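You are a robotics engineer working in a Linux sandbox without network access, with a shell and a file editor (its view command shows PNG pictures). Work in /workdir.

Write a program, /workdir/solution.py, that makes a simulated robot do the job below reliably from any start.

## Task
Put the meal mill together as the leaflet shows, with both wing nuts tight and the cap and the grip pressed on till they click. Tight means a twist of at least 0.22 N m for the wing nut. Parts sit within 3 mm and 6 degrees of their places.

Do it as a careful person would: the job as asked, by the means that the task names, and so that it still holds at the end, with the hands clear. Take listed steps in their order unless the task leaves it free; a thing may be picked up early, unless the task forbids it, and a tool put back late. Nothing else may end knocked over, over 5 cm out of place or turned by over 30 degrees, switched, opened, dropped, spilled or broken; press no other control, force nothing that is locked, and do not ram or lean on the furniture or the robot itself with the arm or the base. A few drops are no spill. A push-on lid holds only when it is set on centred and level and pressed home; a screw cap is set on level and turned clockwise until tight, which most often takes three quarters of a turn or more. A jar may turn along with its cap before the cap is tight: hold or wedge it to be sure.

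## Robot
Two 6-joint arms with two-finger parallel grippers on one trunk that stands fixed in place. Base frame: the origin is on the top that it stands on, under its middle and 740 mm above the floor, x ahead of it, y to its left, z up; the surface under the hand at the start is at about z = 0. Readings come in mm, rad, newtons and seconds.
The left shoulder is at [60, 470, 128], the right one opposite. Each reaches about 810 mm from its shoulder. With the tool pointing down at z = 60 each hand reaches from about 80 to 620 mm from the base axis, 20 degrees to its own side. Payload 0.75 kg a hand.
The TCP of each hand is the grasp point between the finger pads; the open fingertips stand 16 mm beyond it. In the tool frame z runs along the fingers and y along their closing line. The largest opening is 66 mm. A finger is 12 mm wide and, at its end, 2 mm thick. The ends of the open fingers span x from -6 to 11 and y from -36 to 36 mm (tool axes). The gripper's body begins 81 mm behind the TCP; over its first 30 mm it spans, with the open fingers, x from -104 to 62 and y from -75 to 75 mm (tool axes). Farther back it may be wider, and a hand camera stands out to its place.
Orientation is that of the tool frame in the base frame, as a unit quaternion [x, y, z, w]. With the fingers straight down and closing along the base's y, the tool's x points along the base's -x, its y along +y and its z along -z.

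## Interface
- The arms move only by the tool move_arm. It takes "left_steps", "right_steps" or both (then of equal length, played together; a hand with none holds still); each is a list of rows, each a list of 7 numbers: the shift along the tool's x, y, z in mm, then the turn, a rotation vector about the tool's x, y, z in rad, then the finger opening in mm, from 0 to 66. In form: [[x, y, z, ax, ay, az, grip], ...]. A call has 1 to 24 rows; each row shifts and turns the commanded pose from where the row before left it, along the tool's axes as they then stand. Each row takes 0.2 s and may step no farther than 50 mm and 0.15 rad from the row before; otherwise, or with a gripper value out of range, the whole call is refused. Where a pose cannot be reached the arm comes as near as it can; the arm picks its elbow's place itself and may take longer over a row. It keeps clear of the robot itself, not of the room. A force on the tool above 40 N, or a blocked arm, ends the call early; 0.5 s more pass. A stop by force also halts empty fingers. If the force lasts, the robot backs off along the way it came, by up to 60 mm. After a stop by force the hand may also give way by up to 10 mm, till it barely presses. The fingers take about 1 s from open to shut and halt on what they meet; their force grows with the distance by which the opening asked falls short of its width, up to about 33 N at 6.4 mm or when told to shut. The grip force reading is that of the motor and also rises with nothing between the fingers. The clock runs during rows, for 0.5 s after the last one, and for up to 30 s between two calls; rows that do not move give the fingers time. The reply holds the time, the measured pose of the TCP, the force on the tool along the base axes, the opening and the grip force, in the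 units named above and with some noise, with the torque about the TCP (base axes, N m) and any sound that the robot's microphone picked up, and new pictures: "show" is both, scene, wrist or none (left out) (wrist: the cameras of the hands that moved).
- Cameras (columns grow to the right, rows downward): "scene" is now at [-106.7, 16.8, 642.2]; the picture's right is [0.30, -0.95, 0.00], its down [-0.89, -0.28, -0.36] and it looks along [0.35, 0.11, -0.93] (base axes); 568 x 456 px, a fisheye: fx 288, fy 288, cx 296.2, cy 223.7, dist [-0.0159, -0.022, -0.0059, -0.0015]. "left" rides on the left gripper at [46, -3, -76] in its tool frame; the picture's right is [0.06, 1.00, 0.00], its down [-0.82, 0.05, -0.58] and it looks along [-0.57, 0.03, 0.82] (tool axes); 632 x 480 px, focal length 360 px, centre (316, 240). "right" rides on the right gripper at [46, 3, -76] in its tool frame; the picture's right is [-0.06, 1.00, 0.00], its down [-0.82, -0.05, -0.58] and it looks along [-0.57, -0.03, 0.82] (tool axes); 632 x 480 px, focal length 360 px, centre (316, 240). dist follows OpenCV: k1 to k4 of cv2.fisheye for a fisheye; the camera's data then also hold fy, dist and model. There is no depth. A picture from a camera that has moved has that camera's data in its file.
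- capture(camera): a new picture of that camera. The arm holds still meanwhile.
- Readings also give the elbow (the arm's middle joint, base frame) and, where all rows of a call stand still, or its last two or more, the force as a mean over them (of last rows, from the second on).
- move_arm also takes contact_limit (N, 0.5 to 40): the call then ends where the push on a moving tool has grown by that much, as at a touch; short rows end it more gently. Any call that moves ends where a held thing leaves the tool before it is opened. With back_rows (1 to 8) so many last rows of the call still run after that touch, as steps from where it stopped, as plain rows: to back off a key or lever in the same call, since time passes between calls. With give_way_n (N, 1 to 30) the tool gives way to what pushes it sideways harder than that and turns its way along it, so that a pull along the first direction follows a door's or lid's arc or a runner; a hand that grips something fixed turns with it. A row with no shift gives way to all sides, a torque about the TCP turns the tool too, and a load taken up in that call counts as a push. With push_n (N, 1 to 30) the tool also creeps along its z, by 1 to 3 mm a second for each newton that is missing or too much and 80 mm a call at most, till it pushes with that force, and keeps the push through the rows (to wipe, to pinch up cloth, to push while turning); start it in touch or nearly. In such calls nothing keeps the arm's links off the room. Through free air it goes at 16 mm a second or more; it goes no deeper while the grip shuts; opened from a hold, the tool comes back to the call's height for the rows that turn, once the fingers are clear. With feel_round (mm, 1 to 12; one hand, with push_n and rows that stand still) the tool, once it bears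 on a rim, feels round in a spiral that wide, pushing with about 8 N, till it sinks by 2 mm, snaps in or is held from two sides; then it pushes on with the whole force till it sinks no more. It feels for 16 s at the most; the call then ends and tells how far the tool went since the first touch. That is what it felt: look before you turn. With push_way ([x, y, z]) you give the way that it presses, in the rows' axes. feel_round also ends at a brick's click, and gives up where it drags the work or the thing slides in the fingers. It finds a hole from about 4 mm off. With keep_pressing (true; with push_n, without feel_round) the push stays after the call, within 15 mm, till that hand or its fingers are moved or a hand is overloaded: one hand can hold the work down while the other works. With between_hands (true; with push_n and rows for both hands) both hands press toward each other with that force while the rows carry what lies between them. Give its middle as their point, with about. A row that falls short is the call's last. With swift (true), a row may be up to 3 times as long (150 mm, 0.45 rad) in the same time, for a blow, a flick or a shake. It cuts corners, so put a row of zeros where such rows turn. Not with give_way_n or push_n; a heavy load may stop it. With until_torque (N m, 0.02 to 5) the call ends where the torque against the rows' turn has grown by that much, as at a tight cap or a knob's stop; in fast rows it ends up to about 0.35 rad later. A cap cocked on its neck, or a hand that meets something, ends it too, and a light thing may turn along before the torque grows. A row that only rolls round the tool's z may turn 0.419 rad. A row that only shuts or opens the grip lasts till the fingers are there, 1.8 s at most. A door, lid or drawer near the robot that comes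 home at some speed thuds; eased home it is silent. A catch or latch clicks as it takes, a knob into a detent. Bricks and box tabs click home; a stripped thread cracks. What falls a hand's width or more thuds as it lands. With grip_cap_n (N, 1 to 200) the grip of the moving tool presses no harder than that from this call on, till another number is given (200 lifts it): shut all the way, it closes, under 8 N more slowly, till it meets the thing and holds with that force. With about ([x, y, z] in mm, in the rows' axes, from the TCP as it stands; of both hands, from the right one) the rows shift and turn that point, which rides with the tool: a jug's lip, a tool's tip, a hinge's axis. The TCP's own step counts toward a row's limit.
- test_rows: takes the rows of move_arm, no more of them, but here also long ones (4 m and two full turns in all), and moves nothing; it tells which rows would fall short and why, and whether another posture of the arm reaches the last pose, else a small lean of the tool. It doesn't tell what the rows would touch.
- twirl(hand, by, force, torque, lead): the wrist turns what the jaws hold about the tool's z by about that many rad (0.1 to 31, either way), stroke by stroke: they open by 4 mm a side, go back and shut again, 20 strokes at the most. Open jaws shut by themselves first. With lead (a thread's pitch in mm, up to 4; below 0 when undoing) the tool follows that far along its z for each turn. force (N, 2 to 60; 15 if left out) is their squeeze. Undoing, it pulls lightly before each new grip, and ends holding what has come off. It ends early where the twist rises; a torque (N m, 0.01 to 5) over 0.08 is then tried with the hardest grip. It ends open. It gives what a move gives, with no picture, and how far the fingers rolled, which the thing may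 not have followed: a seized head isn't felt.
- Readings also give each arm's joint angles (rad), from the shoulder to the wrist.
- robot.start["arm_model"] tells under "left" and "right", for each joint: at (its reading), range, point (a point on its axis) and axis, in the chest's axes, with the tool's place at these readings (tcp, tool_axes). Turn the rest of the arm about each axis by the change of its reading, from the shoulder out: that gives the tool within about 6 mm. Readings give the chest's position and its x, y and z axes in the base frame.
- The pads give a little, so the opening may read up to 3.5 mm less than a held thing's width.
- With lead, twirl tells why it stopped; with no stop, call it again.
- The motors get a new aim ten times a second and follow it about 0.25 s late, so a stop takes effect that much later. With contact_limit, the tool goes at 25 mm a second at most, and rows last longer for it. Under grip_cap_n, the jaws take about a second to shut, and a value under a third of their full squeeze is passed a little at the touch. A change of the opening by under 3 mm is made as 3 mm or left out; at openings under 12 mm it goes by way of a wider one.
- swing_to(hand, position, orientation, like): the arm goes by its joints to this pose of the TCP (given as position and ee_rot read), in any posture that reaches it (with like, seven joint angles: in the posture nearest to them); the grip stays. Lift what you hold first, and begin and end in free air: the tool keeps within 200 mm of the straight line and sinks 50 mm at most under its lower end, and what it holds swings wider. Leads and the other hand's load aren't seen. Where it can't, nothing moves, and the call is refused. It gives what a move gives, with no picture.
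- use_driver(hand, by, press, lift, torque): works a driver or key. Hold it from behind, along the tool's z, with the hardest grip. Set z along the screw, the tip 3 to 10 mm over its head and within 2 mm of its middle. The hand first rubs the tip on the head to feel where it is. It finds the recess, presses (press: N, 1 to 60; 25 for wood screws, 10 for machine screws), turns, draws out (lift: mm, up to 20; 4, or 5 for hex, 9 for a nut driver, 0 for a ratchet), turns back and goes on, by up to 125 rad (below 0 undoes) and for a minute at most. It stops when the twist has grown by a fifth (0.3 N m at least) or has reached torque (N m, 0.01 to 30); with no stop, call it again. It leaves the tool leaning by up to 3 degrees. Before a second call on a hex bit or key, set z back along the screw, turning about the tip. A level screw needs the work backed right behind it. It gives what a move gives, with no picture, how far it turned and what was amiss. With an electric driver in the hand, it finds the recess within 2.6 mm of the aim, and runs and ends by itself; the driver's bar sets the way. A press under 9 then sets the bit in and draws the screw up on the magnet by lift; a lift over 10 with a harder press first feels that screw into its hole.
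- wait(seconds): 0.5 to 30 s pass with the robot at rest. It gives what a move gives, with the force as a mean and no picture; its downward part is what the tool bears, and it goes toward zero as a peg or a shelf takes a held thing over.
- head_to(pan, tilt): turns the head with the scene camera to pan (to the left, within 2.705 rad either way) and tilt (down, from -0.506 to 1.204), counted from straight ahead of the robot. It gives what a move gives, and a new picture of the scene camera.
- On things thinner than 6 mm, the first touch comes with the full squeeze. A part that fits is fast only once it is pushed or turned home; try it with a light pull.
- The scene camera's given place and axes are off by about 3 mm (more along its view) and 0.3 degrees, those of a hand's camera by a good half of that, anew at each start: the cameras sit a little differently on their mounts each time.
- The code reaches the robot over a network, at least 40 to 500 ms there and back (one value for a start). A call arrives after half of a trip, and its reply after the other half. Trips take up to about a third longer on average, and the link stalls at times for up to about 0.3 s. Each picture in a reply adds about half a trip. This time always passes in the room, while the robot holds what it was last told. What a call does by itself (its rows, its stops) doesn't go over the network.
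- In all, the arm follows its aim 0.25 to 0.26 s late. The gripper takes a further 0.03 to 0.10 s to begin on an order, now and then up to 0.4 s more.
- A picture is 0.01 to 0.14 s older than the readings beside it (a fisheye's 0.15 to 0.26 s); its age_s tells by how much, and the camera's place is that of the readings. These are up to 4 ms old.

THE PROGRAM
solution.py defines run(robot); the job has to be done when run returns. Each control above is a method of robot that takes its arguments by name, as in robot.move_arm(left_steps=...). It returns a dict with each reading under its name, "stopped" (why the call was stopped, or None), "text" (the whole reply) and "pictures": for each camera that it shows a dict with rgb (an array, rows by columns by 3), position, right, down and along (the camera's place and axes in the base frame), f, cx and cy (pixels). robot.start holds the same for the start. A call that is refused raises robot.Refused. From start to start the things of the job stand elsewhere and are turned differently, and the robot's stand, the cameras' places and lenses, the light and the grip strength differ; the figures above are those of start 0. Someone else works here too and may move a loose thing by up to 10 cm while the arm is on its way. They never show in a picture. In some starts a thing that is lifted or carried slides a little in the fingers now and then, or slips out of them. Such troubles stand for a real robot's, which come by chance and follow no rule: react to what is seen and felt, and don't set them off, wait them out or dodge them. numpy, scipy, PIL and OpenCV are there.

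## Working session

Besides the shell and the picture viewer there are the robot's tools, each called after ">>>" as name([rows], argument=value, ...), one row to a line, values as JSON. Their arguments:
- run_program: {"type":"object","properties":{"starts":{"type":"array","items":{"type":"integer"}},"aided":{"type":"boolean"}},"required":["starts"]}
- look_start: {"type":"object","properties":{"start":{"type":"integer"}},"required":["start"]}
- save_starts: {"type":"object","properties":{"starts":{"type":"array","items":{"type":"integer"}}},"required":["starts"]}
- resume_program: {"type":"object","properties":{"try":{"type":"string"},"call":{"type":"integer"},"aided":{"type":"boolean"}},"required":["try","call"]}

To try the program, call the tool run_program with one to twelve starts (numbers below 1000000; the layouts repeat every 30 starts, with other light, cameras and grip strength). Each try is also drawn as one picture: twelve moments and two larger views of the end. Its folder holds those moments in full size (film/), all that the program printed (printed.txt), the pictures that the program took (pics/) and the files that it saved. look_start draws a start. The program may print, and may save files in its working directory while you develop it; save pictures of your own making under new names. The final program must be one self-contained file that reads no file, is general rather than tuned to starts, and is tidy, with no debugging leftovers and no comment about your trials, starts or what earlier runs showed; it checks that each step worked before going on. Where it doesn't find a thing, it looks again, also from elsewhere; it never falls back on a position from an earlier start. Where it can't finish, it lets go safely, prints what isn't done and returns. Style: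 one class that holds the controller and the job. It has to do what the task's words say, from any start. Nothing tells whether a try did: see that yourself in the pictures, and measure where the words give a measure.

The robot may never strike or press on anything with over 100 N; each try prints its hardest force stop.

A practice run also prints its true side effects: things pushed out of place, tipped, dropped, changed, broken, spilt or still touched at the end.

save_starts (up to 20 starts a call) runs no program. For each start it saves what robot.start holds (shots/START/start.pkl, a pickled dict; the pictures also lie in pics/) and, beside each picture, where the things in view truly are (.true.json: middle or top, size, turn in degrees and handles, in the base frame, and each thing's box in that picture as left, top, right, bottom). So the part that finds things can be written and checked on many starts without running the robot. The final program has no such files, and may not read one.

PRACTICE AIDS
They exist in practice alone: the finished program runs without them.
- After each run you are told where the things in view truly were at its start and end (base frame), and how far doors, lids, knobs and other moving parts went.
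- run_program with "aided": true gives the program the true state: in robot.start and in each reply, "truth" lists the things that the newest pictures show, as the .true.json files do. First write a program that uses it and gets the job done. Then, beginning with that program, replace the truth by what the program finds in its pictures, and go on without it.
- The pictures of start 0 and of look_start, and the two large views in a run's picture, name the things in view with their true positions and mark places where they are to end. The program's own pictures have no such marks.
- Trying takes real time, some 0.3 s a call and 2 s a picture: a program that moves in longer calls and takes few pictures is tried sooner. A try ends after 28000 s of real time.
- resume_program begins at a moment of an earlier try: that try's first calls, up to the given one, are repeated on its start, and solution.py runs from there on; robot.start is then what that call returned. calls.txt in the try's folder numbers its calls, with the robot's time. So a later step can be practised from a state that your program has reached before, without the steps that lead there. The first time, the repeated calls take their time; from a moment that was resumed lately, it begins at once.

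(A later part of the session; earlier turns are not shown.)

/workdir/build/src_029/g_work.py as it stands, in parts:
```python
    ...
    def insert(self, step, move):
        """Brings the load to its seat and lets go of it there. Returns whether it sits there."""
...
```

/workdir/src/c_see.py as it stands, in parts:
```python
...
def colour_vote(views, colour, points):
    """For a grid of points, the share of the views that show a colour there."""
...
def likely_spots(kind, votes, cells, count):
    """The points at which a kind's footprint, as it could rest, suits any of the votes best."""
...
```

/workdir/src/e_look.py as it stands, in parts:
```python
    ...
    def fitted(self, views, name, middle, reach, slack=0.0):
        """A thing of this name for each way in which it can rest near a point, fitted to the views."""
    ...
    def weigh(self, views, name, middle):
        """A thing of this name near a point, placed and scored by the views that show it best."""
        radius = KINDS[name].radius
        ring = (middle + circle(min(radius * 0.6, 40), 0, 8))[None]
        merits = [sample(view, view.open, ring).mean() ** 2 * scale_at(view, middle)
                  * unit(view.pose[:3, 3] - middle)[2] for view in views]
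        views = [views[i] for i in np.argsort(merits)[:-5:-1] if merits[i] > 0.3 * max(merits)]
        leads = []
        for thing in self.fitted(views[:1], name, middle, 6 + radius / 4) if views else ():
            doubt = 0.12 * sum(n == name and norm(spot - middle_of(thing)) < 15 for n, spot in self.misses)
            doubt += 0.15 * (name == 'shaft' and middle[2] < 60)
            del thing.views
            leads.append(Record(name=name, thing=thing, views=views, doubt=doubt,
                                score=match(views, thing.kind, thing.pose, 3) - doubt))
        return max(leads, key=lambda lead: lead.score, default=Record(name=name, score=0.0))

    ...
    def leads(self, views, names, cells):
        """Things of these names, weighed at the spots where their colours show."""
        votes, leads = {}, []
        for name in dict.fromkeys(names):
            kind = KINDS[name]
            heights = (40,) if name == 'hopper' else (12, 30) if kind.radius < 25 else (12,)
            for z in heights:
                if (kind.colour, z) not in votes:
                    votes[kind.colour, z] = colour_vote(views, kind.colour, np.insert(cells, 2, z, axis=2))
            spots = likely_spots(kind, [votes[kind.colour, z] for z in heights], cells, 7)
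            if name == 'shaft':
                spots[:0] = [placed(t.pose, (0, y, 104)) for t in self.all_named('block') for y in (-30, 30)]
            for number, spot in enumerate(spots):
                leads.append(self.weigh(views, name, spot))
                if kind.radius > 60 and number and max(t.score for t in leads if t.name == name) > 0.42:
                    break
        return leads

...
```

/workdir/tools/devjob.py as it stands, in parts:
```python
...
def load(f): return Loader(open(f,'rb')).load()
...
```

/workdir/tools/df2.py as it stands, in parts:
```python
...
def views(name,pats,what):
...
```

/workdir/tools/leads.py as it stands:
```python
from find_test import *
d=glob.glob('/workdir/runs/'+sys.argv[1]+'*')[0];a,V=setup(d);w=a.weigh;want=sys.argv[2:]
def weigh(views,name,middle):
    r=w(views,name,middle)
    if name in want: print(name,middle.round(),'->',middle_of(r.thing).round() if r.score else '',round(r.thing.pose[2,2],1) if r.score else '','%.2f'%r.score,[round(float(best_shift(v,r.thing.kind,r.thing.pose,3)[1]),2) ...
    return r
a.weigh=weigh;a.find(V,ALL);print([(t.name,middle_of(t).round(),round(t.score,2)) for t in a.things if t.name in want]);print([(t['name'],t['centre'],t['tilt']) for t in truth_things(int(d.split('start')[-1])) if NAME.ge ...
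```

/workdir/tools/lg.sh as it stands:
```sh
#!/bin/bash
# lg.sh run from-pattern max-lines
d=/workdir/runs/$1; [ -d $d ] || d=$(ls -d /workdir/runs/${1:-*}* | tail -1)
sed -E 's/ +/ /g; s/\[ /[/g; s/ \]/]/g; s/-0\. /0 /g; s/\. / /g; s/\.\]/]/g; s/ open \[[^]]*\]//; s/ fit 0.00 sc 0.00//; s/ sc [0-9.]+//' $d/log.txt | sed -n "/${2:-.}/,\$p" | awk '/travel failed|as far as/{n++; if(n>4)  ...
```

```bash
cd /workdir && export OMP_NUM_THREADS=1 OPENBLAS_NUM_THREADS=1 && (python tools/leads.py 025_start15 pan > /tmp/l1.txt; python tools/leads.py 030_start12 pan >> /tmp/l1.txt) & cd /workdir; export OMP_NUM_THREADS=1 OPENBLAS_NUM_THREADS=1; python tools/leads.py 025_start3 pan; ONLY=pan python tools/insp_test.py 030; wait; cat /tmp/l1.txt
```

```text
pan [ 335. -306.   17.] -> [ 335. -301.   17.] 1.0 0.12 [0.16, 0.12, 0.12, 0.09] [63, 68, 66, 70]
pan [ 311. -345.   17.] -> [ 289. -363.   17.] 1.0 0.14 [0.2, 0.19, 0.11, 0.06] [63, 66, 68, 70]
pan [389. 198.  17.] -> [388. 214.  17.] 1.0 0.14 [0.18, 0.06, 0.23, 0.1] [9, 13, 23, 37]
pan [ 194. -174.   17.] -> [ 198. -157.   17.] 1.0 0.35 [0.36, 0.33, 0.34, 0.36] [46, 17, 40, 42]
pan [431. 219.  17.] -> [427. 218.  17.] 1.0 0.12 [0.21, 0.03, 0.16, 0.07] [13, 44, 52, 17]
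pan [365. 237.  17.] -> [365. 226.  17.] 1.0 0.09 [0.27, 0.09, 0.02, 0.0] [13, 49, 52, 37]
pan [ 254. -132.   17.] -> [ 243. -141.   17.] 1.0 0.28 [0.3, 0.23, 0.28, 0.31] [33, 19, 42, 46]
pan [ 194. -174.   17.] -> [ 198. -157.   17.] 1.0 0.35 [0.36, 0.33, 0.34, 0.36] [46, 17, 40, 42]
pan [ 254. -132.   17.] -> [ 243. -141.   17.] 1.0 0.28 [0.3, 0.23, 0.28, 0.31] [33, 19, 42, 46]
pan [ 197. -126.   17.] -> [ 216. -131.   17.] 1.0 0.16 [0.23, 0.01, 0.17, 0.2] [40, 46, 19, 31]
pan [ 635. -420.   17.] -> [ 654. -406.   17.] 1.0 0.19 [0.17, 0.17, 0.21] [68, 70, 66]
pan [ 293. -108.   17.] -> [285. -88.  25.] 1.0 0.16 [0.2, 0.18, 0.08, 0.19] [33, 46, 29, 44]
pan [ 293. -156.   17.] -> [ 285. -149.   17.] 1.0 0.32 [0.3, 0.32, 0.4, 0.26] [33, 17, 44, 19]
pan [ 155. -150.   17.] -> [ 141. -155.   17.] 1.0 0.16 [0.2, 0.23, 0.09, 0.13] [17, 40, 15, 23]
[('pan', array([ 198., -157.,   17.]), np.float32(0.35))]
[('meal pan', [226.0, -148.0, 17.0], 0)]
/030_start0 2s pan 0.58/0.63 e2
030_start12 2s pan 0.60/0.68 e2
030_start18 2s pan 0.66/0.79 e6
030_start28 2s pan 0.62/0.66 e4
/030_start4 2s pan 0.64/0.82 e1
/030_start9 2s pan 0.57/0.66 e5
pan [169.  51.  17.] -> [161.  42.  17.] 1.0 0.09 [0.13, 0.1, 0.08, 0.06] [40, 17, 27, 11]
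pan [187.  93.  17.] -> [187. 111.  17.] 1.0 0.10 [0.18, 0.04, 0.08, 0.12] [11, 27, 17, 40]
pan [220. -63.  17.] -> [204. -70.  17.] 1.0 0.15 [0.24, 0.0, 0.2, 0.17] [38, 17, 70, 36]
pan [430. 288.  17.] -> [421. 287.  17.] 1.0 0.11 [0.2, 0.01, 0.19, 0.03] [54, 52, 56, 42]
pan [172. -87.  17.] -> [173. -83.  17.] 1.0 0.32 [0.29, 0.33, 0.33, 0.33] [70, 17, 34, 32]
pan [ 232. -108.   17.] -> [ 212. -100.   17.] 1.0 0.27 [0.34, 0.19, 0.25, 0.29] [36, 17, 15, 32]
pan [391. 312.  17.] -> [411. 298.  17.] 1.0 0.16 [0.19, 0.24, 0.07, 0.13] [54, 56, 52, 50]
pan [169.  51.  17.] -> [161.  42.  17.] 1.0 0.09 [0.13, 0.1, 0.08, 0.06] [40, 17, 27, 11]
pan [187.  93.  17.] -> [188. 111.  17.] 1.0 0.10 [0.17, 0.04, 0.06, 0.12] [11, 27, 17, 40]
pan [220. -63.  17.] -> [204. -70.  17.] 1.0 0.15 [0.24, 0.0, 0.2, 0.17] [38, 17, 70, 36]
pan [172. -87.  17.] -> [173. -83.  17.] 1.0 0.32 [0.29, 0.33, 0.33, 0.33] [70, 17, 34, 32]
pan [ 232. -108.   17.] -> [ 212. -100.   17.] 1.0 0.27 [0.34, 0.19, 0.25, 0.29] [36, 17, 15, 32]
pan [217.  57.  17.] -> [210.  39.  17.] 1.0 0.09 [0.19, 0.03, 0.12, 0.03] [11, 40, 22, 17]
pan [ 658. -306.   17.] -> [ 651. -316.   17.] 1.0 0.11 [0.22, 0.01] [65, 67]
[('pan', array([173., -83.,  17.]), np.float32(0.32))]
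[('meal pan', [204.0, -87.0, 17.0], 0)]
pan [ 173. -248.   17.] -> [ 198. -247.   17.] 1.0 0.13 [0.21, 0.23, 0.03, 0.05] [70, 67, 17, 65]
pan [ 134. -272.   17.] -> [ 114. -284.   17.] 1.0 0.16 [0.19, 0.19, 0.14, 0.13] [70, 67, 65, 60]
pan [428. 199.  17.] -> [414. 214.  17.] 1.0 0.11 [0.28, 0.13, 0.0, 0.04] [52, 11, 27, 32]
pan [185. -68.  17.] -> [179. -88.  17.] 1.0 0.33 [0.39, 0.38, 0.26, 0.3] [42, 15, 38, 44]
pan [ 134. -224.   17.] -> [ 107. -227.   17.] 1.0 0.16 [0.2, 0.19, 0.14, 0.12] [70, 67, 65, 30]
pan [389. 223.  17.] -> [413. 215.  17.] 1.0 0.09 [0.26, 0.0, 0.03, 0.09] [52, 27, 32, 49]
pan [ 302. -260.   17.] -> [ 311. -269.   17.] 1.0 0.15 [0.23, 0.12, 0.1, 0.13] [46, 65, 34, 62]
pan [185. -68.  17.] -> [179. -88.  17.] 1.0 0.33 [0.39, 0.38, 0.26, 0.3] [42, 15, 38, 44]
pan [140. -92.  17.] -> [146. -89.  17.] 1.0 0.31 [0.28, 0.25, 0.32, 0.36] [46, 70, 13, 22]
pan [ 209. -107.   17.] -> [191. -99.  17.] 1.0 0.37 [0.36, 0.32, 0.39, 0.41] [36, 38, 15, 42]
pan [ 665. -416.   17.] -> [ 644. -414.   17.] 1.0 0.10 [0.22, 0.12, 0.01, 0.05] [60, 62, 22, 11]
pan [233. -68.  17.] -> [242. -71.  17.] 1.0 0.17 [0.21, 0.16, 0.15, 0.17] [15, 38, 42, 34]
pan [ 620. -425.   17.] -> [ 600. -438.   17.] 1.0 0.12 [0.16, 0.08] [62, 60]
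pan [ 257. -107.   17.] -> [262. -94.  17.] 1.0 0.20 [0.23, 0.19, 0.17, 0.21] [36, 15, 38, 40]
[('pan', array([191., -99.,  17.]), np.float32(0.37))]
[('meal pan', [175.0, -96.0, 17.0], 0)]
```

```bash
cd /workdir && export OMP_NUM_THREADS=1 OPENBLAS_NUM_THREADS=1 && python - <<'E'
import sys
sys.path.insert(0,'tools'); from ed import *
sub('e_look',"""            for z in heights:
                if (kind.colour, z) not in votes:
                    votes[kind.colour, z] = colour_vote(views, kind.colour, np.insert(cells, 2, z, axis=2))
            spots = likely_spots(kind, [votes[kind.colour, z] for z in heights], cells, 7)""","""            colour = 'steel' if name == 'pan' else kind.colour
            for z in heights:
                if (colour, z) not in votes:
                    votes[colour, z] = colour_vote(views, colour, np.insert(cells, 2, z, axis=2))
            spots = likely_spots(kind, [votes[colour, z] for z in heights], cells, 7)""")
sub('e_look',"for thing in self.fitted(views[:1], name, middle, 6 + radius / 4) if views else ():","for thing in self.fitted(views[:1], name, middle, 6 + radius / (2 if name == 'pan' else 4)) if views else ():")
E
(V=1 python tools/find_test.py 030 025_start1 > /tmp/f1.txt 2>&1 &) ; V=1 python tools/find_test.py 029 025_start3 025_start7 > /tmp/f2.txt 2>&1; sleep 10; cat /tmp/f1.txt /tmp/f2.txt | sed 's/EXTRA.*//'
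```

```text
/030_start0 28s BAD [] 
    shaf 0.41
030_start12 21s BAD [] 
    ring 0.44 hopp 0.43
030_start18 25s BAD ['ring burr off 7 tilt 0/0 sc 0.43', 'bridge off 7 tilt 0/0 sc 0.81'] 
    ring 0.43 spac 0.40 cran 0.41
030_start28 23s BAD [] 
    cran 0.42
/030_start4 25s BAD ['pan off 8 tilt 0/0 sc 0.41'] 
    pan 0.41 shaf 0.43 ring 0.43 hopp 0.43 spac 0.32
/030_start9 24s BAD [] 
    ring 0.42
/025_start1 27s BAD ['crank off 9 tilt 0/0 sc 0.41'] 
    shaf 0.41 cran 0.41
025_start15 40s BAD [] 
    shaf 0.37 ring 0.39
/029_start0 23s BAD [] 
    hopp 0.43
/029_start1 24s BAD ['bush off 7 tilt 0/0 sc 0.50', 'crank off 10 tilt 0/0 sc 0.42'] 
    shaf 0.41 cran 0.42
029_start13 39s BAD ['crank off 7 tilt 0/0 sc 0.40', 'wing nut off 9 tilt 90/90 sc 0.66'] 
    shaf 0.34 cran 0.40
/029_start2 23s BAD [] 
    shaf 0.44
/029_start4 23s BAD ['spacer off 8 tilt 90/90 sc 0.34'] 
    hopp 0.43 spac 0.34
/029_start7 31s BAD [] 
    hopp 0.37 cran 0.44
/025_start3 38s BAD ['pan off 8 tilt 0/0 sc 0.36', 'spacer off 396 tilt 0/0 sc 0.49', 'cap off 553 tilt 0/0 sc 0.88'] 
    pan 0.36 ring 0.42 hopp 0.41
/025_start7 47s BAD ['shaft off 8 tilt 2/0 sc 0.32'] 
    shaf 0.32 hopp 0.39 cran 0.43
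```

```bash
cd /workdir && W=200 tools/lg.sh 029_start0 "STAGE 8" 170 | grep -v -E "pre-grasp| grasp|views|hold moved|CHECKPOINT"
```

```text
the pan has slipped out of the right hand
```

```bash
cd /workdir && for d in runs/029*; do echo $d; grep -E "STAGE|FAILED|ALL DONE|CRASH" $d/log.txt | tr '\n' ';' | sed 's/STAGE //g'; echo; tail -1 $d/log.txt; done; W=200 tools/lg.sh 029_start7 "STAGE 8" 150 | grep -v -E "pre-grasp| grasp|views|hold moved|CHECKPOINT"
```

```text
runs/029_start0
0 pan;1 shaft;2 cone burr;3 worm;4 ring burr;5 hopper;6 spacer;7 spacer;FAILED 7 spacer;
CHECKPOINT end call 1494 real 3145 (robot 2767) clock 3500
runs/029_start1
0 pan;1 shaft;2 cone burr;3 worm;4 ring burr;5 hopper;6 spacer;7 spacer;8 bridge;9 bush;CRASH Traceback (most recent call last):;
CHECKPOINT end call 924 real 2560 (robot 2248) clock 2206
runs/029_start13
0 pan;1 shaft;2 cone burr;3 worm;4 ring burr;5 hopper;6 spacer;7 spacer;8 bridge;9 bush;10 wing nut;FAILED 10 wing nut;
CHECKPOINT end call 1219 real 1635 (robot 1370) clock 1788
runs/029_start2
0 pan;1 shaft;2 cone burr;3 worm;4 ring burr;FAILED 4 ring burr;
CHECKPOINT end call 675 real 1271 (robot 1085) clock 1484
runs/029_start4
0 pan;1 shaft;2 cone burr;3 worm;4 ring burr;5 hopper;6 spacer;7 spacer;FAILED 7 spacer;
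CHECKPOINT end call 592 real 1238 (robot 1035) clock 1443
runs/029_start7
0 pan;1 shaft;2 cone burr;3 worm;4 ring burr;5 hopper;6 spacer;7 spacer;8 bridge;9 bush;10 wing nut;FAILED 10 wing nut;11 wing nut;12 setting ring;13 crank;14 cap;FAILED 14 cap;15 grip;FAILED 15 grip;square;ALL DONE;
CHECKPOINT end call 1749 real 3884 (robot 3529) clock 4119
STAGE 8 bridge
 507 inspect bridge d=[-0.7 1.2 -0.2] r=[0 0 -0.2] fit 0.73 [507]
 plan bridge right pitch -24 final True moves 1 drop 0 to [0 0 0] 0.1s
 515 in hand d=[-0.3 0.8 -1.8] r=[0.4 0.1 0] fit 0.75 [515]
 519 sighted d=[-1.3 0.2 -0.2] r=[0.3 0.1 0.1] fit 0.80 [519]
 522 settled 0.59 d=[0.4 0.1 -1.2] r=[-0.3 0 -0.2] fit 0.80 
 526 gate 64/0 short -3.6 d=[0.3 -0.2 -12.6] r=[-0.1 0.2 0.4] fit 0.82 
 531 gate 24/0 short -1.0 d=[0.6 -1.4 -10] r=[0.1 0.2 -0.1] fit 0.77 
 533 seat d=[0.7 -0.4 3.7] r=[1.1 -0.4 -0.2] fit 0.77 
 539 let go d=[-0.5 0.1 -0.1] r=[0.1 0.2 -0.8] fit 0.88 [536, 539]
 TRUE mill shaft [340 -30 150] y177 t0 ; bridge [340 -29 190] y-91 t0
STAGE 9 bush
 545 inspect bush d=[-0.4 0.5 -0] r=[0 0 6.1] fit 0.52 [545]
 plan bush right pitch 140 final False moves 2 drop 0 to [229 -178 12] 0.9s
 553 in hand d=[0 1.9 -2.2] r=[0 -1.4 0.1] fit 0.58 [553]
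 559 set down d=[-2.2 0.7 -1.3] r=[0 0 0.3] fit 0.63 [557]
 564 inspect bush d=[0 -0.2 -0] r=[0 0 -1.3] fit 0.72 [564]
 plan bush right pitch -50 final True moves 1 drop 2 to [0 0 0] 0.7s
 574 in hand d=[0.2 -0.5 -0.4] r=[0.9 0.5 0.1] fit 0.61 [574]
 583 sighted d=[-2.8 -2.1 -2.8] r=[-1.3 0.6 0.8] fit 0.87 [579, 581, 583]
 585 settled 0.53 d=[0.2 -0.5 -0.7] r=[0.1 0.1 -0] fit 0.87 
 589 gate 64/0 short -0.8 d=[0.5 -1 -9.8] r=[0 0.1 -0.1] fit 0.88 
 595 gate 34/0 short 0.2 d=[2.3 -1.2 -8.8] r=[0 0 -0] fit 0.85 
 599 gate 10/0 short 8.4 d=[2.3 -0.3 0.4] r=[0.6 -0.1 -0.3] fit 0.77 
 603 gate 10/1 short 8.2 d=[3 1.3 0.2] r=[1.1 -0.4 -0.4] fit 0.80 
 609 sighted d=[0.5 -0.2 1.9] r=[0.4 -1.7 0.8] fit 0.60 [605, 607, 609]
 610 settled 0.38 d=[0 0.4 -0.4] r=[0.1 0.1 0.1] fit 0.60 
 614 gate 10/0 short 7.1 d=[2.4 0.1 -0.9] r=[0.7 0 -0.5] fit 0.75 
 618 gate 10/1 short 6.7 d=[2.6 -0.1 -1.3] r=[0.9 -0.1 -0.6] fit 0.77 
 624 sighted d=[0.1 0.3 1.5] r=[1.6 -0.3 4.9] fit 0.68 [620, 622, 624]
 629 settled 1.24 d=[-0.6 1.2 -0.3] r=[0.2 0.1 -0.1] fit 0.68 
 634 sighted d=[0 0.9 -0.1] r=[0.1 -0.7 -7.7] fit 0.77 [630, 632, 634]
 636 settled 0.43 d=[-0.5 -0.1 -0.1] r=[0 0.1 0.2] fit 0.77 
 641 sighted d=[-0.4 0.4 -1.8] r=[-0.7 1.1 0.5] fit 0.75 [637, 639, 641]
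 642 settled 0.44 d=[-0.3 -0.3 0.2] r=[0.1 0.1 -0.2] fit 0.75 
 646 gate 10/0 short 2.0 d=[1.1 0 -6] r=[0.3 0.4 -0.3] fit 0.80 
 647 seat d=[1.3 0.3 4] r=[0.3 0.4 -0.3] fit 0.80 
 652 let go d=[0.3 -0.5 -0.1] r=[0.3 -0.1 -3.4] fit 0.79 [650, 652]
 TRUE mill shaft [340 -30 150] y177 t0 ; bush [341 -30 196] y152 t0
STAGE 10 wing nut
 657 inspect wing nut d=[-2.1 0.8 -0] r=[0 0 2.9] fit 0.76 [657]
 plan wing nut left pitch 50 final True moves 1 drop 0 to [0 0 0] 0.2s
 665 in hand d=[-0.2 2.3 -2] r=[0 -0.1 0.5] fit 0.76 [665]
 676 sighted d=[2.8 5.2 1.1] r=[16.8 -4.5 0.9] fit 0.37 [670, 673, 676]
 679 settled 0.18 d=[0 0.1 -0.3] r=[0.1 0.1 0.1] fit 0.37 
 686 sighted d=[-1.1 -3.6 -1.5] r=[-16.3 4.8 -2.3] fit 0.61 [680, 683, 686]
 691 settled 0.52 d=[-0.3 0.3 1.1] r=[-0.2 -0.1 0] fit 0.61 
 698 sighted d=[0 0.4 -1.2] r=[-1.2 1.2 0.4] fit 0.37 [692, 695, 698]
 699 settled 0.60 d=[0.2 -0.2 -1.2] r=[0 0.1 0.1] fit 0.37 
 702 gate 5/0 short 2.3 d=[-0.2 -0.9 -3.2] r=[-0.2 0.2 0.1] fit 0.60 
 703 seat d=[-1 -1.1 0.2] r=[-0.2 0.3 -0.2] fit 0.60 
 709 let go d=[-0.6 -0.4 -1.1] r=[0 0 -0.9] fit 0.75 [706, 709]
 TRUE mill shaft [340 -30 150] y177 t0 ; wing nut [340 44 213] y-17 t0
 716 over lean 4 miss 0.6 d=[-0.1 -0.6 0.2] r=[0 0.1 0.2] [713]
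 721 stroke twist 0.16 d=[0 0 -0] r=[0 0 -0] fit 0.83 
 TRUE wing nut [340 44 212] y-162 t0
 730 stroke twist 0.14 d=[0 0 -0] r=[0 0 -0] fit 0.83 [724]
 TRUE wing nut [340 44 212] y22 t0
 739 stroke twist 0.07 d=[0 0 -0] r=[0 0 -0] fit 0.83 [733]
 TRUE wing nut [340 44 212] y-29 t0
 748 stroke twist 0.11 d=[0 0 -0] r=[0 0 -0] fit 0.83 [742]
 TRUE wing nut [340 44 212] y-35 t0
 757 stroke twist 0.13 d=[0 0 -0] r=[0 0 -0] fit 0.83 [751]
 TRUE wing nut [340 44 211] y-157 t0
 766 stroke twist 0.11 d=[0 0 -0] r=[0 0 -0] fit 0.83 [760]
 TRUE wing nut [340 44 211] y22 t0
 775 stroke twist 0.13 d=[0 0 -0] r=[0 0 -0] fit 0.83 [769]
 TRUE wing nut [340 44 210] y-156 t0
 784 stroke twist 0.10 d=[0 0 -0] r=[0 0 -0] fit 0.83 [778]
 TRUE wing nut [340 44 209] y38 t0
 793 stroke twist 0.11 d=[0 0 -0] r=[0 0 -0] fit 0.83 [787]
 TRUE wing nut [340 44 209] y-20 t0
 802 stroke twist 0.10 d=[0 0 -0] r=[0 0 -0] fit 0.83 [796]
 TRUE wing nut [340 44 209] y-23 t0
 811 stroke twist 0.09 d=[0 0 -0] r=[0 0 -0] fit 0.83 [805]
 TRUE wing nut [340 44 209] y-14 t0
 820 stroke twist 0.11 d=[0 0 -0] r=[0 0 -0] fit 0.83 [814]
 TRUE wing nut [340 44 209] y-22 t0
 829 stroke twist 0.10 d=[0 0 -0] r=[0 0 -0] fit 0.83 [823]
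 TRUE wing nut [340 44 209] y-18 t0
 838 stroke twist 0.08 d=[0 0 -0] r=[0 0 -0] fit 0.83 [832]
 TRUE wing nut [340 44 209] y-21 t0
 847 stroke twist 0.06 d=[0 0 -0] r=[0 0 -0] fit 0.83 [841]
 TRUE wing nut [340 44 209] y-19 t0
 [856 move_arm] stopped in row 8 (left hand): the held thing left the tool; the commanded pose is now the measured one 
 856 stop twist -0.03 at 2.37 d=[0 0 -0] r=[0 0 -0] fit 0.83 [850]
 857 twist 0.07 at 2.368/2.367 d=[0 0 -0] r=[0 0 -0] fit 0.83 
 858 twist 0.09 at 2.393/2.398 d=[0 0 -0] r=[0 0 -0] fit 0.83 
 859 twist 0.08 at 2.418/2.419 d=[0 0 -0] r=[0 0 -0] fit 0.83 
 860 twist 0.09 at 2.443/2.445 d=[0 0 -0] r=[0 0 -0] fit 0.83 
 861 twist 0.06 at 2.468/2.471 d=[0 0 -0] r=[0 0 -0] fit 0.83 
 862 twist 0.08 at 2.493/2.492 d=[0 0 -0] r=[0 0 -0] fit 0.83 
 863 twist 0.10 at 2.518/2.518 d=[0 0 -0] r=[0 0 -0] fit 0.83 
 864 twist 0.13 at 2.543/2.547 d=[0 0 -0] r=[0 0 -0] fit 0.83 
 865 twist 0.11 at 2.568/2.567 d=[0 0 -0] r=[0 0 -0] fit 0.83 
 866 twist 0.07 at 2.593/2.589 d=[0 0 -0] r=[0 0 -0] fit 0.83 
 867 twist 0.07 at 2.618/2.618 d=[0 0 -0] r=[0 0 -0] fit 0.83 
 868 twist 0.09 at 2.643/2.637 d=[0 0 -0] r=[0 0 -0] fit 0.83 
 869 twist 0.09 at 2.668/2.666 d=[0 0 -0] r=[0 0 -0] fit 0.83 
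 870 twist 0.11 at 2.693/2.693 d=[0 0 -0] r=[0 0 -0] fit 0.83 
 871 twist 0.08 at 2.718/2.712 d=[0 0 -0] r=[0 0 -0] fit 0.83 
 872 twist 0.08 at 2.743/2.739 d=[0 0 -0] r=[0 0 -0] fit 0.83 
 873 twist 0.08 at 2.768/2.770 d=[0 0 -0] r=[0 0 -0] fit 0.83 
 874 twist 0.08 at 2.793/2.787 d=[0 0 -0] r=[0 0 -0] fit 0.83 
 874 stroke twist 0.08 d=[0 0 -0] r=[0 0 -0] fit 0.83 
 TRUE wing nut [340 44 209] y-137 t0
 880 confirm d=[-1 0.6 0] r=[0.6 0.4 60.2] fit 0.79 [877, 880]
 TRUE wing nut [340 44 209] y-137 t0
 885 over lean 4 miss 0.7 d=[0.3 -0.6 0.2] r=[0.4 -0.2 0.3] [882]
 890 stroke twist 0.12 d=[0 0 0] r=[0 0 0] fit 0.86 
 TRUE wing nut [340 44 208] y30 t0
 899 stroke twist 0.15 d=[0 0 0] r=[0 0 0] fit 0.86 [893]
 TRUE wing nut [340 44 208] y-133 t0
 908 stroke twist 0.09 d=[0 0 0] r=[0 0 0] fit 0.86 [902]
 TRUE wing nut [340 44 207] y155 t0
```

```bash
cd /workdir && W=200 tools/lg.sh 029_start7 "STAGE 11" 330 | grep -v -E "pre-grasp| grasp|hold moved|CHECKPOINT" | awk '/STAGE 12/{f=1} f||/stop|twist .* at|confirm|let go|over/' | head -150
```

```text
 1066 let go d=[-0.6 -0.6 -1.6] r=[0.3 -0.7 -1.1] fit 0.85 [1064, 1066]
 1075 over lean 0 miss 0.7 d=[-0.5 0.5 -0.3] r=[0 -0.2 0] [1071]
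 [1187 move_arm] stopped in row 24 (right hand): the torque grew by the amount asked; the commanded pose is now the measured one 
 1187 stop twist -0.01 at 1.86 d=[0 0 0] r=[0 0 -0] fit 0.68 [1182]
 1188 twist -0.02 at 1.858/1.850 d=[0 0 0] r=[0 0 -0] fit 0.68 
 1189 twist 0.32 at 1.883/1.858 d=[0 0 0] r=[0 0 -0] fit 0.68 
 1190 twist 0.44 at 1.908/1.879 d=[0 0 0] r=[0 0 -0] fit 0.68 
 1191 twist 0.39 at 1.933/1.903 d=[0 0 0] r=[0 0 -0] fit 0.68 
 1192 twist 0.42 at 1.958/1.926 d=[0 0 0] r=[0 0 -0] fit 0.68 
 1193 twist 0.42 at 1.983/1.951 d=[0 0 0] r=[0 0 -0] fit 0.68 
 1194 twist 0.43 at 2.008/1.979 d=[0 0 0] r=[0 0 -0] fit 0.68 
 1195 twist 0.42 at 2.033/2.005 d=[0 0 0] r=[0 0 -0] fit 0.68 
 1196 twist 0.45 at 2.058/2.024 d=[0 0 0] r=[0 0 -0] fit 0.68 
 1197 twist 0.48 at 2.083/2.052 d=[0 0 0] r=[0 0 -0] fit 0.68 
 1203 confirm d=[-0.6 0.3 -0.8] r=[-0.2 0.6 58.8] fit 0.79 [1200, 1203]
STAGE 12 setting ring
 1206 inspect setting ring d=[-0.3 0.1 -0] r=[0 0 1.2] fit 0.57 [1206]
 plan setting ring right pitch -12 final True moves 1 drop 0 to [0 0 0] 1.2s
 1217 in hand d=[-0.1 0.1 -2.5] r=[0.9 -0.2 -0.2] fit 0.62 [1217]
 views [(-114, 66), (-71, 9), (-117, 5)] shaft lean [0 -0.1] yaw 86 trim [0.3 -0.8 -1.6]
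 1226 sighted d=[-2 0.8 3.2] r=[-2.8 0.4 -0.5] fit 0.63 [1222, 1224, 1226]
 1231 settled 0.87 d=[0 0.9 -0.6] r=[0.1 0 0.1] fit 0.63 
 1235 gate 42/0 short -0.8 d=[0.4 -1.2 -9.8] r=[-0.1 -0.1 -0.1] fit 0.78 
 1241 gate 12/0 short 1.7 d=[0.6 -1.1 -7.3] r=[0.2 -0.3 0] fit 0.64 
 1242 seat d=[0.8 -0.8 -0.2] r=[0.4 -0.4 -0] fit 0.64 
 views [(-114, 69), (-118, 7)] shaft lean [-0.1 -0] yaw 86 trim [-0.8 -1.1 0.6]
 1247 let go d=[0.3 -0.6 -1.1] r=[0.8 0.1 -1.5] fit 0.93 [1245, 1247]
 TRUE mill shaft [340 -30 150] y177 t0 ; setting ring [341 -31 214] y63 t1
STAGE 13 crank
 1252 inspect crank d=[-0.3 -0.3 -0] r=[0 0 -0.4] fit 0.71 [1252]
 plan crank left pitch -24 final False moves 2 drop 0 to [117 79 0] 0.8s
 1262 in hand d=[-0.8 -0.7 -1.1] r=[-2.8 -0.5 -0.4] fit 0.67 [1262]
 1268 set down d=[-0.2 -2.1 0.3] r=[-0.2 -0.2 -0] fit 0.70 [1266]
 1274 inspect crank NO crank d=[0 0 0] r=[0 0 -0] fit 0.70 [1272, 1274]
 SEARCH crank False
 got [('crank', array([144., 29., 22]), 0.38)] missing []
 1285 inspect crank d=[0.3 -0.2 -0.3] r=[0 0 0.9] fit 0.57 [1283, 1285]
 plan crank right pitch -12 final True moves 1 drop 0 to [0 0 0] 0.2s
 1297 in hand d=[-0.4 0.7 -1.6] r=[-0.3 0.4 -0.5] fit 0.68 [1297]
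 [1304 move_arm] None left hand out of reach, approached as far as the arm can: row 23 (row 23: the arm is stretched; short by 3.0 mm and 0.017 rad)
 travel failed left [1.5 0.65 0.52 -0.64 1.86 1.25]
 views [(-99, 66), (-70, 8), (-13, 22)] shaft lean [0 -0.2] yaw 85 trim [-0.4 -1.1 0.1]
 1306 sighted d=[-1 -0.9 -0.8] r=[-0.2 0.1 1.2] fit 0.62 [1301, 1303, 1306]
 1308 settled 0.31 d=[-0.2 0 -0.7] r=[-0.1 0.2 -0] fit 0.62 
 1312 gate 28/0 short 0.7 d=[0.3 -0.8 -8.3] r=[-0.1 0.2 -0] fit 0.66 
 1317 gate 15/0 short -0.5 d=[0.8 -1 -9.5] r=[-0.1 0.1 -0.2] fit 0.66 
 1318 seat d=[0.8 -1.2 -1.5] r=[0.2 0 -0.1] fit 0.66 
 views [(-98, 67), (-57, 8)] shaft lean [-0.1 0.2] yaw 86 trim [-0.8 -2 0.8]
 1323 let go d=[0.9 -2.1 -3] r=[1.2 -0.5 -0.7] fit 0.49 [1321, 1323]
 1330 seat d=[0.4 -0.7 -3.2] r=[0 -0.2 -0.1] fit 0.49 
 views [(-98, 66), (-58, 8)] shaft lean [-0.1 0.1] yaw 87 trim [0 -1.9 -0.2]
 1335 let go d=[0.8 -1.9 -1.8] r=[0.1 -0.5 -0.6] fit 0.52 [1333, 1335]
 TRUE mill shaft [341 -30 150] y176 t1 ; crank [337 -87 238] y-94 t7
STAGE 14 cap
 1339 inspect cap d=[2.1 -1.8 -0] r=[0 0 -1.7] fit 0.46 [1339]
 plan cap right pitch -40 final True moves 1 drop 0 to [0 0 0] 0.5s
 1349 in hand d=[0.7 0 -0.4] r=[0.2 -2 -0.1] fit 0.81 [1349]
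 views [(137, 87), (-74, 8), (-27, 7)] shaft lean [0 -0.3] yaw 87 trim [-1.5 0.2 -0]
 1359 sighted d=[1.2 0 0.4] r=[-2.3 -1 0.1] fit 0.60 [1355, 1357, 1359]
 1361 settled 0.45 d=[0.2 -0.4 -0.5] r=[0 -0.1 0.1] fit 0.60 
 1365 gate 14/0 short 0.1 d=[0.9 -0.3 -8.9] r=[0.2 0 0] fit 0.77 
 1366 seat d=[1 -0.5 4.3] r=[0.5 -0.1 -0] fit 0.77 
 views [(125, 84), (-28, 8)] shaft lean [-0.2 0.1] yaw 87 trim [-0.5 -1 0.6]
 1371 let go d=[0.6 -2.4 3.1] r=[0.5 0.1 -0] fit 0.79 [1369, 1371]
 TRUE mill shaft [340 -30 150] y176 t0 ; shaft cap [340 -32 248] y-4 t0
 views [(54, 37)] shaft lean [0 -0.1] yaw 85 trim [1.5 0 -0.7]
 1379 over lean 18 miss 0.7 d=[-0.1 0.7 1.3] r=[-0.1 0 0] [1375]
 1380 push [-1 0 -0] d=[-0.1 -0.5 -0.1] r=[0.6 -0.5 -0.1] 
 1381 push [0 -1 1] d=[-0.3 -1 -0.3] r=[0.9 -0.7 -0.1] 
 1382 push [-1 -3 3] d=[-0.2 -0.7 -0.2] r=[1.1 -0.7 -0.1] 
 1383 push [-1 -2 4] d=[-0.2 -1 -0.3] r=[1.4 -0.9 -0.1] 
 1384 push [-1 -3 4] d=[-0.2 -1.2 -0.4] r=[1.7 -1.2 -0.1] 
 1385 push [-2 -4 6] d=[-0.3 -1.3 -0.5] r=[2 -1.3 -0.2] 
 1386 push [-2 -4 6] d=[-0.4 -1.6 -0.5] r=[2.3 -1.5 -0.1] 
 1387 push [-2 -5 7] d=[-0.8 -1.6 -0.6] r=[2.6 -1.7 -0.1] 
 1388 push [-2 -6 9] d=[-0.9 -1.9 -1] r=[2.8 -1.7 -0.1] 
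 1389 push [-4 -7 9] d=[-0.5 -2.1 -1.3] r=[3 -1.9 -0.1] 
 1390 push [-3 -6 9] d=[-0.6 -2.2 -1.4] r=[3.2 -2 -0.2] 
 1391 push [-3 -7 12] d=[-0.6 -2.3 -1.4] r=[3.6 -2.2 -0.2] 
 1392 push [-4 -6 13] d=[-0.9 -2.4 -1.9] r=[3.8 -2.5 -0.1] 
 1393 push [-3 -6 15] d=[-0.9 -2.5 -1.9] r=[4 -2.6 -0.2] 
 1394 push [-3 -5 16] d=[-0.9 -2.6 -2] r=[4.5 -2.8 -0.2] 
 1395 push [-3 -5 18] d=[-0.9 -2.7 -2] r=[4.7 -3 -0.2] 
 1396 push [-3 -5 19] d=[-0.8 -2.8 -2] r=[4.9 -3 -0.2] 
 1397 push [-2 -4 19] d=[-0.7 -2.8 -2] r=[5.1 -3.2 -0.2] 
 1398 push [-3 -5 21] d=[-0.7 -2.7 -1.9] r=[5.3 -3.2 -0.2] 
 1399 push [-3 -4 22] d=[-0.7 -2.9 -1.9] r=[5.5 -3.3 -0.2] 
 1400 push [-2 -4 23] d=[-0.7 -3 -2] r=[5.5 -3.3 -0.2] 
 1401 push [-1 -3 23] d=[-0.6 -3 -2] r=[5.7 -3.5 -0.1] 
 1402 push [-2 -3 24] d=[-0.5 -3 -1.7] r=[5.8 -3.6 -0.1] 
 1403 push [-1 -2 25] d=[-0.2 -2.7 -1.7] r=[5.9 -3.7 -0.3] 
 1404 push [-2 -2 27] d=[0 -2.6 -1.7] r=[6.1 -3.9 -0.3] 
 1405 push [-3 -5 24] d=[0.4 -2.5 -1.9] r=[6.1 -3.9 -0.3] 
 1406 push [-2 -2 27] d=[0.9 -2.1 -1.9] r=[6.3 -4 -0.3] 
 1407 push [-2 -2 28] d=[0.9 -2.4 -2.1] r=[6.5 -4.1 -0.3] 
 1408 push [-1 -2 28] d=[0.9 -2.3 -2.2] r=[6.7 -4.1 -0.3] 
 1409 push [-2 -4 30] d=[1 -2.1 -2.2] r=[6.7 -4.2 -0.3] 
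 1410 push [-2 -2 30] d=[1.2 -1.9 -2.2] r=[6.9 -4.3 -0.4] 
 1411 push [-2 -1 32] d=[1.2 -1.6 -1.9] r=[7.3 -4.5 -0.3] 
 [1412 move_arm] stopped in row 1 (right hand): the force on the tool passed its limit at 40 N (the readings are from after the stop); the commanded pose is now the measured one 
 1412 push [-4 -8 -6] d=[1.7 -0.8 -1] r=[7.7 -4.7 -0.3] 
 views [(53, 37), (-74, 8)] shaft lean [0.4 0.2] yaw 84 trim [1.2 0.9 0.2]
 1418 confirm d=[1.4 1 0.9] r=[-0.1 -0.6 1.1] fit 0.64 [1416, 1418]
 TRUE crank [337 -86 239] y-96 t6 ; shaft cap [342 -31 247] y-2 t1
 views [(54, 36)] shaft lean [0.3 -0.3] yaw 84 trim [2.3 0.1 -1.1]
 1427 over lean 18 miss 0.9 d=[-0.7 -0.7 0.5] r=[0.1 -0.2 0.1] [1421]
 1428 push [-1 -1 0] d=[0 0 -0.1] r=[0.2 -0.1 0.1] 
 1429 push [-1 -2 2] d=[0 -0.2 -0.1] r=[0.6 -0.3 -0] 
 1430 push [-1 -3 2] d=[0 -0.3 -0.1] r=[0.8 -0.4 -0] 
 1431 push [-2 -4 3] d=[0 -0.4 -0.2] r=[1.2 -0.7 0] 
 1432 push [-1 -4 4] d=[-0.1 -0.6 -0.3] r=[1.4 -0.8 0] 
 1433 push [-2 -4 4] d=[-0.1 -0.6 -0.2] r=[1.7 -0.9 -0.1] 
 1434 push [-2 -5 5] d=[-0.1 -0.7 -0.2] r=[2 -1 -0] 
 1435 push [-3 -6 7] d=[-0.1 -0.9 -0.2] r=[2.2 -1.2 -0] 
 1436 push [-4 -4 9] d=[-0.3 -1.2 -0.3] r=[2.8 -1.6 -0] 
 1437 push [-2 -6 9] d=[-0.3 -1.2 -0.3] r=[2.9 -1.8 -0.1] 
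 1438 push [-3 -6 11] d=[-0.5 -1.4 -0.3] r=[3.3 -1.8 -0.1] 
 1439 push [-3 -4 12] d=[-0.6 -1.6 -0.3] r=[3.6 -2 -0.1] 
 1440 push [-3 -5 13] d=[-0.7 -1.7 -0.4] r=[3.8 -2.2 0.1] 
 1441 push [-3 -5 16] d=[-0.7 -1.8 -0.4] r=[4.1 -2.4 0.1] 
 1442 push [-2 -6 18] d=[-0.7 -1.8 -0.4] r=[4.4 -2.6 -0] 
 1443 push [-2 -4 20] d=[-0.5 -1.8 -0.4] r=[4.8 -2.8 0] 
 1444 push [-2 -6 20] d=[-0.5 -2 -0.3] r=[4.9 -2.9 0] 
 1445 push [-2 -5 20] d=[-0.4 -2 -0.3] r=[4.9 -3 -0] 
 1446 push [-2 -5 21] d=[-0.3 -2 -0.4] r=[5.1 -3.1 -0.1] 
 1447 push [-2 -3 22] d=[-0.3 -2.1 -0.4] r=[5.2 -3.1 0.1] 
 1448 push [-1 -3 24] d=[-0.4 -2.2 -0.2] r=[5.5 -3.4 0.1] 
 1449 push [-3 -6 23] d=[-0.3 -2.2 -0.2] r=[5.5 -3.4 0.1] 
 1450 push [-1 -5 25] d=[-0.2 -2.1 -0.2] r=[5.6 -3.5 0] 
 1451 push [-2 -4 26] d=[-0.2 -2.3 -0.2] r=[5.9 -3.6 0.2] 
 1452 push [-2 -3 27] d=[-0.2 -2.3 -0.2] r=[5.9 -3.7 0.2] 
 1453 push [-2 -3 28] d=[0.1 -2.2 -0.4] r=[6.3 -3.8 0.1] 
 1454 push [-2 -4 28] d=[0.2 -2 -0.4] r=[6.3 -3.8 0.1] 
 1455 push [-2 -5 29] d=[0.3 -1.7 -0.4] r=[6.5 -3.9 0.1] 
 1456 push [0 -3 29] d=[0.3 -1.7 -0.4] r=[6.8 -4 0.2] 
 1457 push [-4 -6 27] d=[0.3 -1.7 -0.4] r=[6.8 -4 0.2] 
 [1458 move_arm] stopped in row 1 (right hand): the force on the tool passed its limit at 40 N (the readings are from after the stop); the commanded pose is now the measured one 
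 1458 push [-3 -7 -6] d=[0.4 -0.9 0.1] r=[7.1 -4.2 0.2] 
 views [(54, 37), (-74, 8)] shaft lean [0.2 0.2] yaw 85 trim [2.2 0 -1.2]
 1464 confirm d=[0.2 1.5 0.3] r=[-0.3 -0.5 0.9] fit 0.71 [1462, 1464]
 TRUE crank [337 -85 239] y-95 t5 ; shaft cap [342 -29 247] y-1 t1
 views [(55, 37)] shaft lean [0 -0.1] yaw 88 trim [1.8 0.3 -0.9]
 1470 over lean 18 miss 0.3 d=[0 -0.3 -0.1] r=[0 -0.1 0.3] [1467]
 1471 push [-1 0 0] d=[-0.1 -0.7 -0.1] r=[0.4 -0.2 0.1] 
 1472 push [-2 0 2] d=[-0.3 -1.1 -0.2] r=[0.6 -0.4 0.1] 
 1473 push [-2 -3 3] d=[-0.3 -1.2 -0.2] r=[0.9 -0.6 -0] 
 1474 push [-3 -4 4] d=[-0.3 -1.1 -0.3] r=[1.1 -0.7 -0] 
 1475 push [-4 -4 5] d=[-0.4 -1.2 -0.2] r=[1.4 -0.8 -0.1] 
 1476 push [-3 -4 5] d=[-0.4 -1.3 -0.3] r=[1.6 -0.9 -0.1] 
 1477 push [-3 -5 6] d=[-0.5 -1.8 -0.2] r=[2 -1.1 -0.1] 
```

```bash
cd /workdir && ls runs/029_start7 | head -50; tail -20 runs/029_start7/printed.txt; python - <<'E'
import pickle
L=pickle.load(open('/workdir/runs/029_start7/calls.pkl','rb'))
for c in L:
    if c['reply'].get('heard'): print(c['n'],c['name'],c['reply']['heard'],c['reply']['stopped'])
print(L[-1]['reply'].keys())
print(L[-1]['reply']['text'])
E
```

```text
calls.pkl
calls.txt
ck_0.pkl
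ck_1.pkl
ck_10.pkl
ck_11.pkl
ck_12.pkl
ck_13.pkl
ck_14.pkl
ck_15.pkl
ck_2.pkl
ck_3.pkl
ck_4.pkl
ck_5.pkl
ck_6.pkl
ck_7.pkl
ck_8.pkl
ck_9.pkl
ck_99.pkl
ck_end.pkl
ck_found.pkl
film
film.png
log.txt
pics
printed.txt
solution.py
v
1412 move_arm snap stopped in row 1 (right hand): the force on the tool passed its limit at 40 N (the readings are from after the stop); the commanded pose is now the measured one
1543 move_arm thud None
dict_keys(['stopped', 'text', 'clock', 'left_position', 'left_ee_rot', 'left_wrist_force', 'left_moment', 'left_opening', 'left_finger_force', 'left_joint angles', 'left_elbow', 'right_position', 'right_ee_rot', 'right_wrist_force', 'right_moment', 'right_opening', 'right_finger_force', 'right_joint angles', 'right_elbow', "right joints allow a turn about the tool's z of", 'chest position', 'chest axes', 'head pan, tilt', 'stops so far'])
clock: 4119.3
left_position: [247.0, 454.0, 330.2]
left_ee_rot: [0.143, 0.99, 0.0, 0.003]
left_wrist_force: [1.3, -0.3, 1.0]
left_moment: [-0.06, -0.01, -0.06]
left_opening: 65.8
left_finger_force: 0.0
left_joint angles: [0.084, -0.504, 0.0, 1.698, 0.0, 1.941, -0.202]
left_elbow: [-32.2, 478.1, 418.8]
right_position: [246.2, -451.4, 322.5]
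right_ee_rot: [-0.149, 0.989, 0.007, 0.008]
right_wrist_force: [3.3, 2.1, 4.2]
right_moment: [0.0, 0.07, -0.08]
right_opening: 66.1
right_finger_force: 0.0
right_joint angles: [0.082, -0.518, 0.0, 1.737, 0.017, 1.911, -0.211]
right_elbow: [-37.0, -478.0, 418.0]
right joints allow a turn about the tool's z of: [3.142, -2.793]
chest position: [-0.1, 0.2, 128.0]
chest axes: [[1.0, 0.0, 0.0], [0.0, 1.0, 0.0], [0.0, 0.0, 1.0]]
head pan, tilt: [0.0, 1.1]
stops so far: 3, the hardest at 40 N
```

```bash
cd /workdir && W=200 tools/lg.sh 029_start7 "STAGE 15" 330 | grep -v -E "pre-grasp| grasp|hold moved|CHECKPOINT" | awk '!/push/ || NR%6==0' | head -80; cat start0/pics/000_scene.true.json 2>/dev/null | head -c 1500; ls start0/pics
```

```text
STAGE 15 grip
 1514 inspect grip d=[-0.4 -1.1 -0] r=[0 0 0.2] fit 0.57 [1514]
 plan grip left pitch -60 final True moves 1 drop 0 to [0 0 0] 0.3s
 1522 in hand d=[2.5 2.5 -2.1] r=[-0.8 0 0.2] fit 0.67 [1522]
 views [(-56, 66), (74, 8), (133, 8)] shaft lean [0.1 0.7] yaw 86 trim [0.2 0.1 -0.8]
 1532 sighted d=[0.9 -1.8 -0.9] r=[0.6 0 -0.5] fit 0.53 [1528, 1530, 1532]
 1537 settled 1.02 d=[-0.7 -0.6 -1] r=[0.2 -0.1 0.1] fit 0.53 
 1541 gate 31/0 short -0.9 d=[-1.1 -0.7 -9.9] r=[0.3 -0.2 -0.2] fit 0.79 
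 1542 seat d=[-2.8 -1.3 19] r=[-1 -0.4 -0.5] fit 0.79 
 [1543 move_arm] None heard: thud
 views [(-57, 64), (133, 8)] shaft lean [0.9 1.1] yaw 84 trim [0.2 0.4 -0.6]
 1547 let go d=[-0.3 -1.8 -1.6] r=[0.3 -0.6 0.9] fit 0.19 [1545, 1547]
 TRUE mill shaft [341 -30 150] y175 t1
 views [(47, 48)] shaft lean [0.6 -0.7] yaw 85 trim [0.2 0.5 -0.2]
 1555 over lean 6 miss 0.5 d=[-0.4 0.3 -0.7] r=[-0.1 0 0.2] [1552]
 1558 push [0 -1 -0] d=[-0.3 -0.8 -8.4] r=[0 0 -0.2] 
 1564 push [0 -1 -2] d=[-0.6 -1.9 -22.3] r=[0 0 -0.1] 
 1570 push [0 -1 -2] d=[-0.3 -1.6 -37.3] r=[0 0 -0.2] 
 1576 push [0 -2 -2] d=[0.2 -1.4 -52.2] r=[0.2 0 -0.2] 
 1582 push [-1 -3 -2] d=[-0.2 -2 -66.4] r=[0.2 0 -0.2] 
 1588 push [-1 -3 -3] d=[-0.1 -1.9 -81.5] r=[0.3 -0.1 -0.4] 
 1594 push [-2 -4 -3] d=[-0.2 -2.5 -95.9] r=[0.3 -0.1 -0.4] 
 1600 push [-2 -3 -4] d=[-0.5 -3.2 -110.4] r=[0.3 -0.1 -0.5] 
 views [(47, 49), (-89, 8)] shaft lean [0.4 0.1] yaw 79 trim [0.7 -0.1 0.1]
 1611 confirm d=[-3.2 1.6 -1.5] r=[-1 -0.8 -0.2] fit 0.21 [1609, 1611]
 TRUE crank [353 -86 239] y-78 t6
 views [(48, 51)] shaft lean [0.3 -0.4] yaw 88 trim [0.2 0.4 0.4]
 1618 over lean 4 miss 0.7 d=[0.6 0.4 -0.1] r=[0 0 0.3] [1614]
 1620 push [0 0 0] d=[0.3 0 -5.1] r=[0 0 0] 
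 1626 push [-1 0 -1] d=[0.2 -0.6 -20.3] r=[0.2 0 -0.1] 
 1632 push [-1 0 -2] d=[0.2 -0.8 -35.3] r=[0 0 -0.2] 
 1638 push [-1 0 -2] d=[-0.1 -1.6 -50.5] r=[0 0 -0.3] 
 1644 push [-1 -1 -3] d=[0.2 -1.5 -63.9] r=[0.2 0 -0.3] 
 1650 push [-2 -2 -2] d=[0.5 -1.3 -77.9] r=[0.2 -0.1 -0.3] 
 1656 push [-3 -2 -3] d=[0.5 -1.8 -94.2] r=[0.2 0 -0.5] 
 1662 push [-3 -3 -4] d=[0.2 -2.1 -107.3] r=[0.4 -0.2 -0.5] 
 1668 push [-3 -4 -3] d=[-0.3 -2.8 -120.3] r=[0.4 -0.3 -0.5] 
 views [(48, 51), (-89, 9)] shaft lean [0.5 0.1] yaw 88 trim [0.8 0.1 0.7]
 1674 confirm d=[-1 1.8 0.2] r=[-0.1 -1.2 -0.1] fit 0.27 [1672, 1674]
 TRUE crank [353 -86 239] y-78 t6
 views [(48, 51)] shaft lean [0.1 -0.2] yaw 88 trim [0.4 0.7 0.5]
 1680 over lean 4 miss 0.3 d=[0 0 -0.1] r=[0 0.2 -0.3] [1677]
 1681 push [1 0 -1] d=[0.1 -0.2 -3.5] r=[0 0 0] 
 1687 push [1 -1 -1] d=[0.3 -0.5 -18.3] r=[0 0 -0.1] 
 1693 push [0 0 -2] d=[0.4 -0.4 -33.3] r=[0.1 0.1 -0.2] 
 1699 push [0 -1 -2] d=[0.6 -0.6 -48.6] r=[0.3 0 -0.3] 
 1705 push [-1 -2 -4] d=[0.2 -1.5 -61.9] r=[0.3 -0.1 -0.3] 
 1711 push [-1 -3 -4] d=[0.7 -1.6 -77.7] r=[0.3 -0.1 -0.3] 
 1717 push [-2 -4 -4] d=[0.7 -1.2 -90.5] r=[0.3 -0.1 -0.3] 
 1723 push [-1 -3 -4] d=[0.7 -1.9 -105.9] r=[0.3 -0.1 -0.5] 
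 1729 push [-2 -4 -5] d=[0.5 -2.5 -120.1] r=[0.4 -0.3 -0.5] 
 views [(48, 51), (-89, 8)] shaft lean [0.3 0.1] yaw 83 trim [1 -0.1 0.3]
 1736 confirm d=[-0.2 1 2.7] r=[0.2 -0.4 0.4] fit 0.28 [1734, 1736]
 TRUE crank [353 -86 239] y-78 t6
FAILED 15 grip
STAGE square
 views [(49, 55)] shaft lean [0.2 -0.3] yaw 87 trim [0.8 0.9 0.7]
 1742 over lean 0 miss 0.7 d=[0.6 -0.4 -0.6] r=[0 0 -0.1] [1739]
 views [(59, 54)] shaft lean [0.2 -0.2] yaw 11 trim [1.3 0.4 0.6]
 1748 confirm d=[-1.2 1.3 2.7] r=[-0.5 -0.3 -0.5] fit 0.21 [1748]
 TRUE crank [353 -86 239] y-78 t6
ALL DONE
000_left.json
000_left.png
000_right.json
000_right.png
000_scene.json
000_scene.png
```

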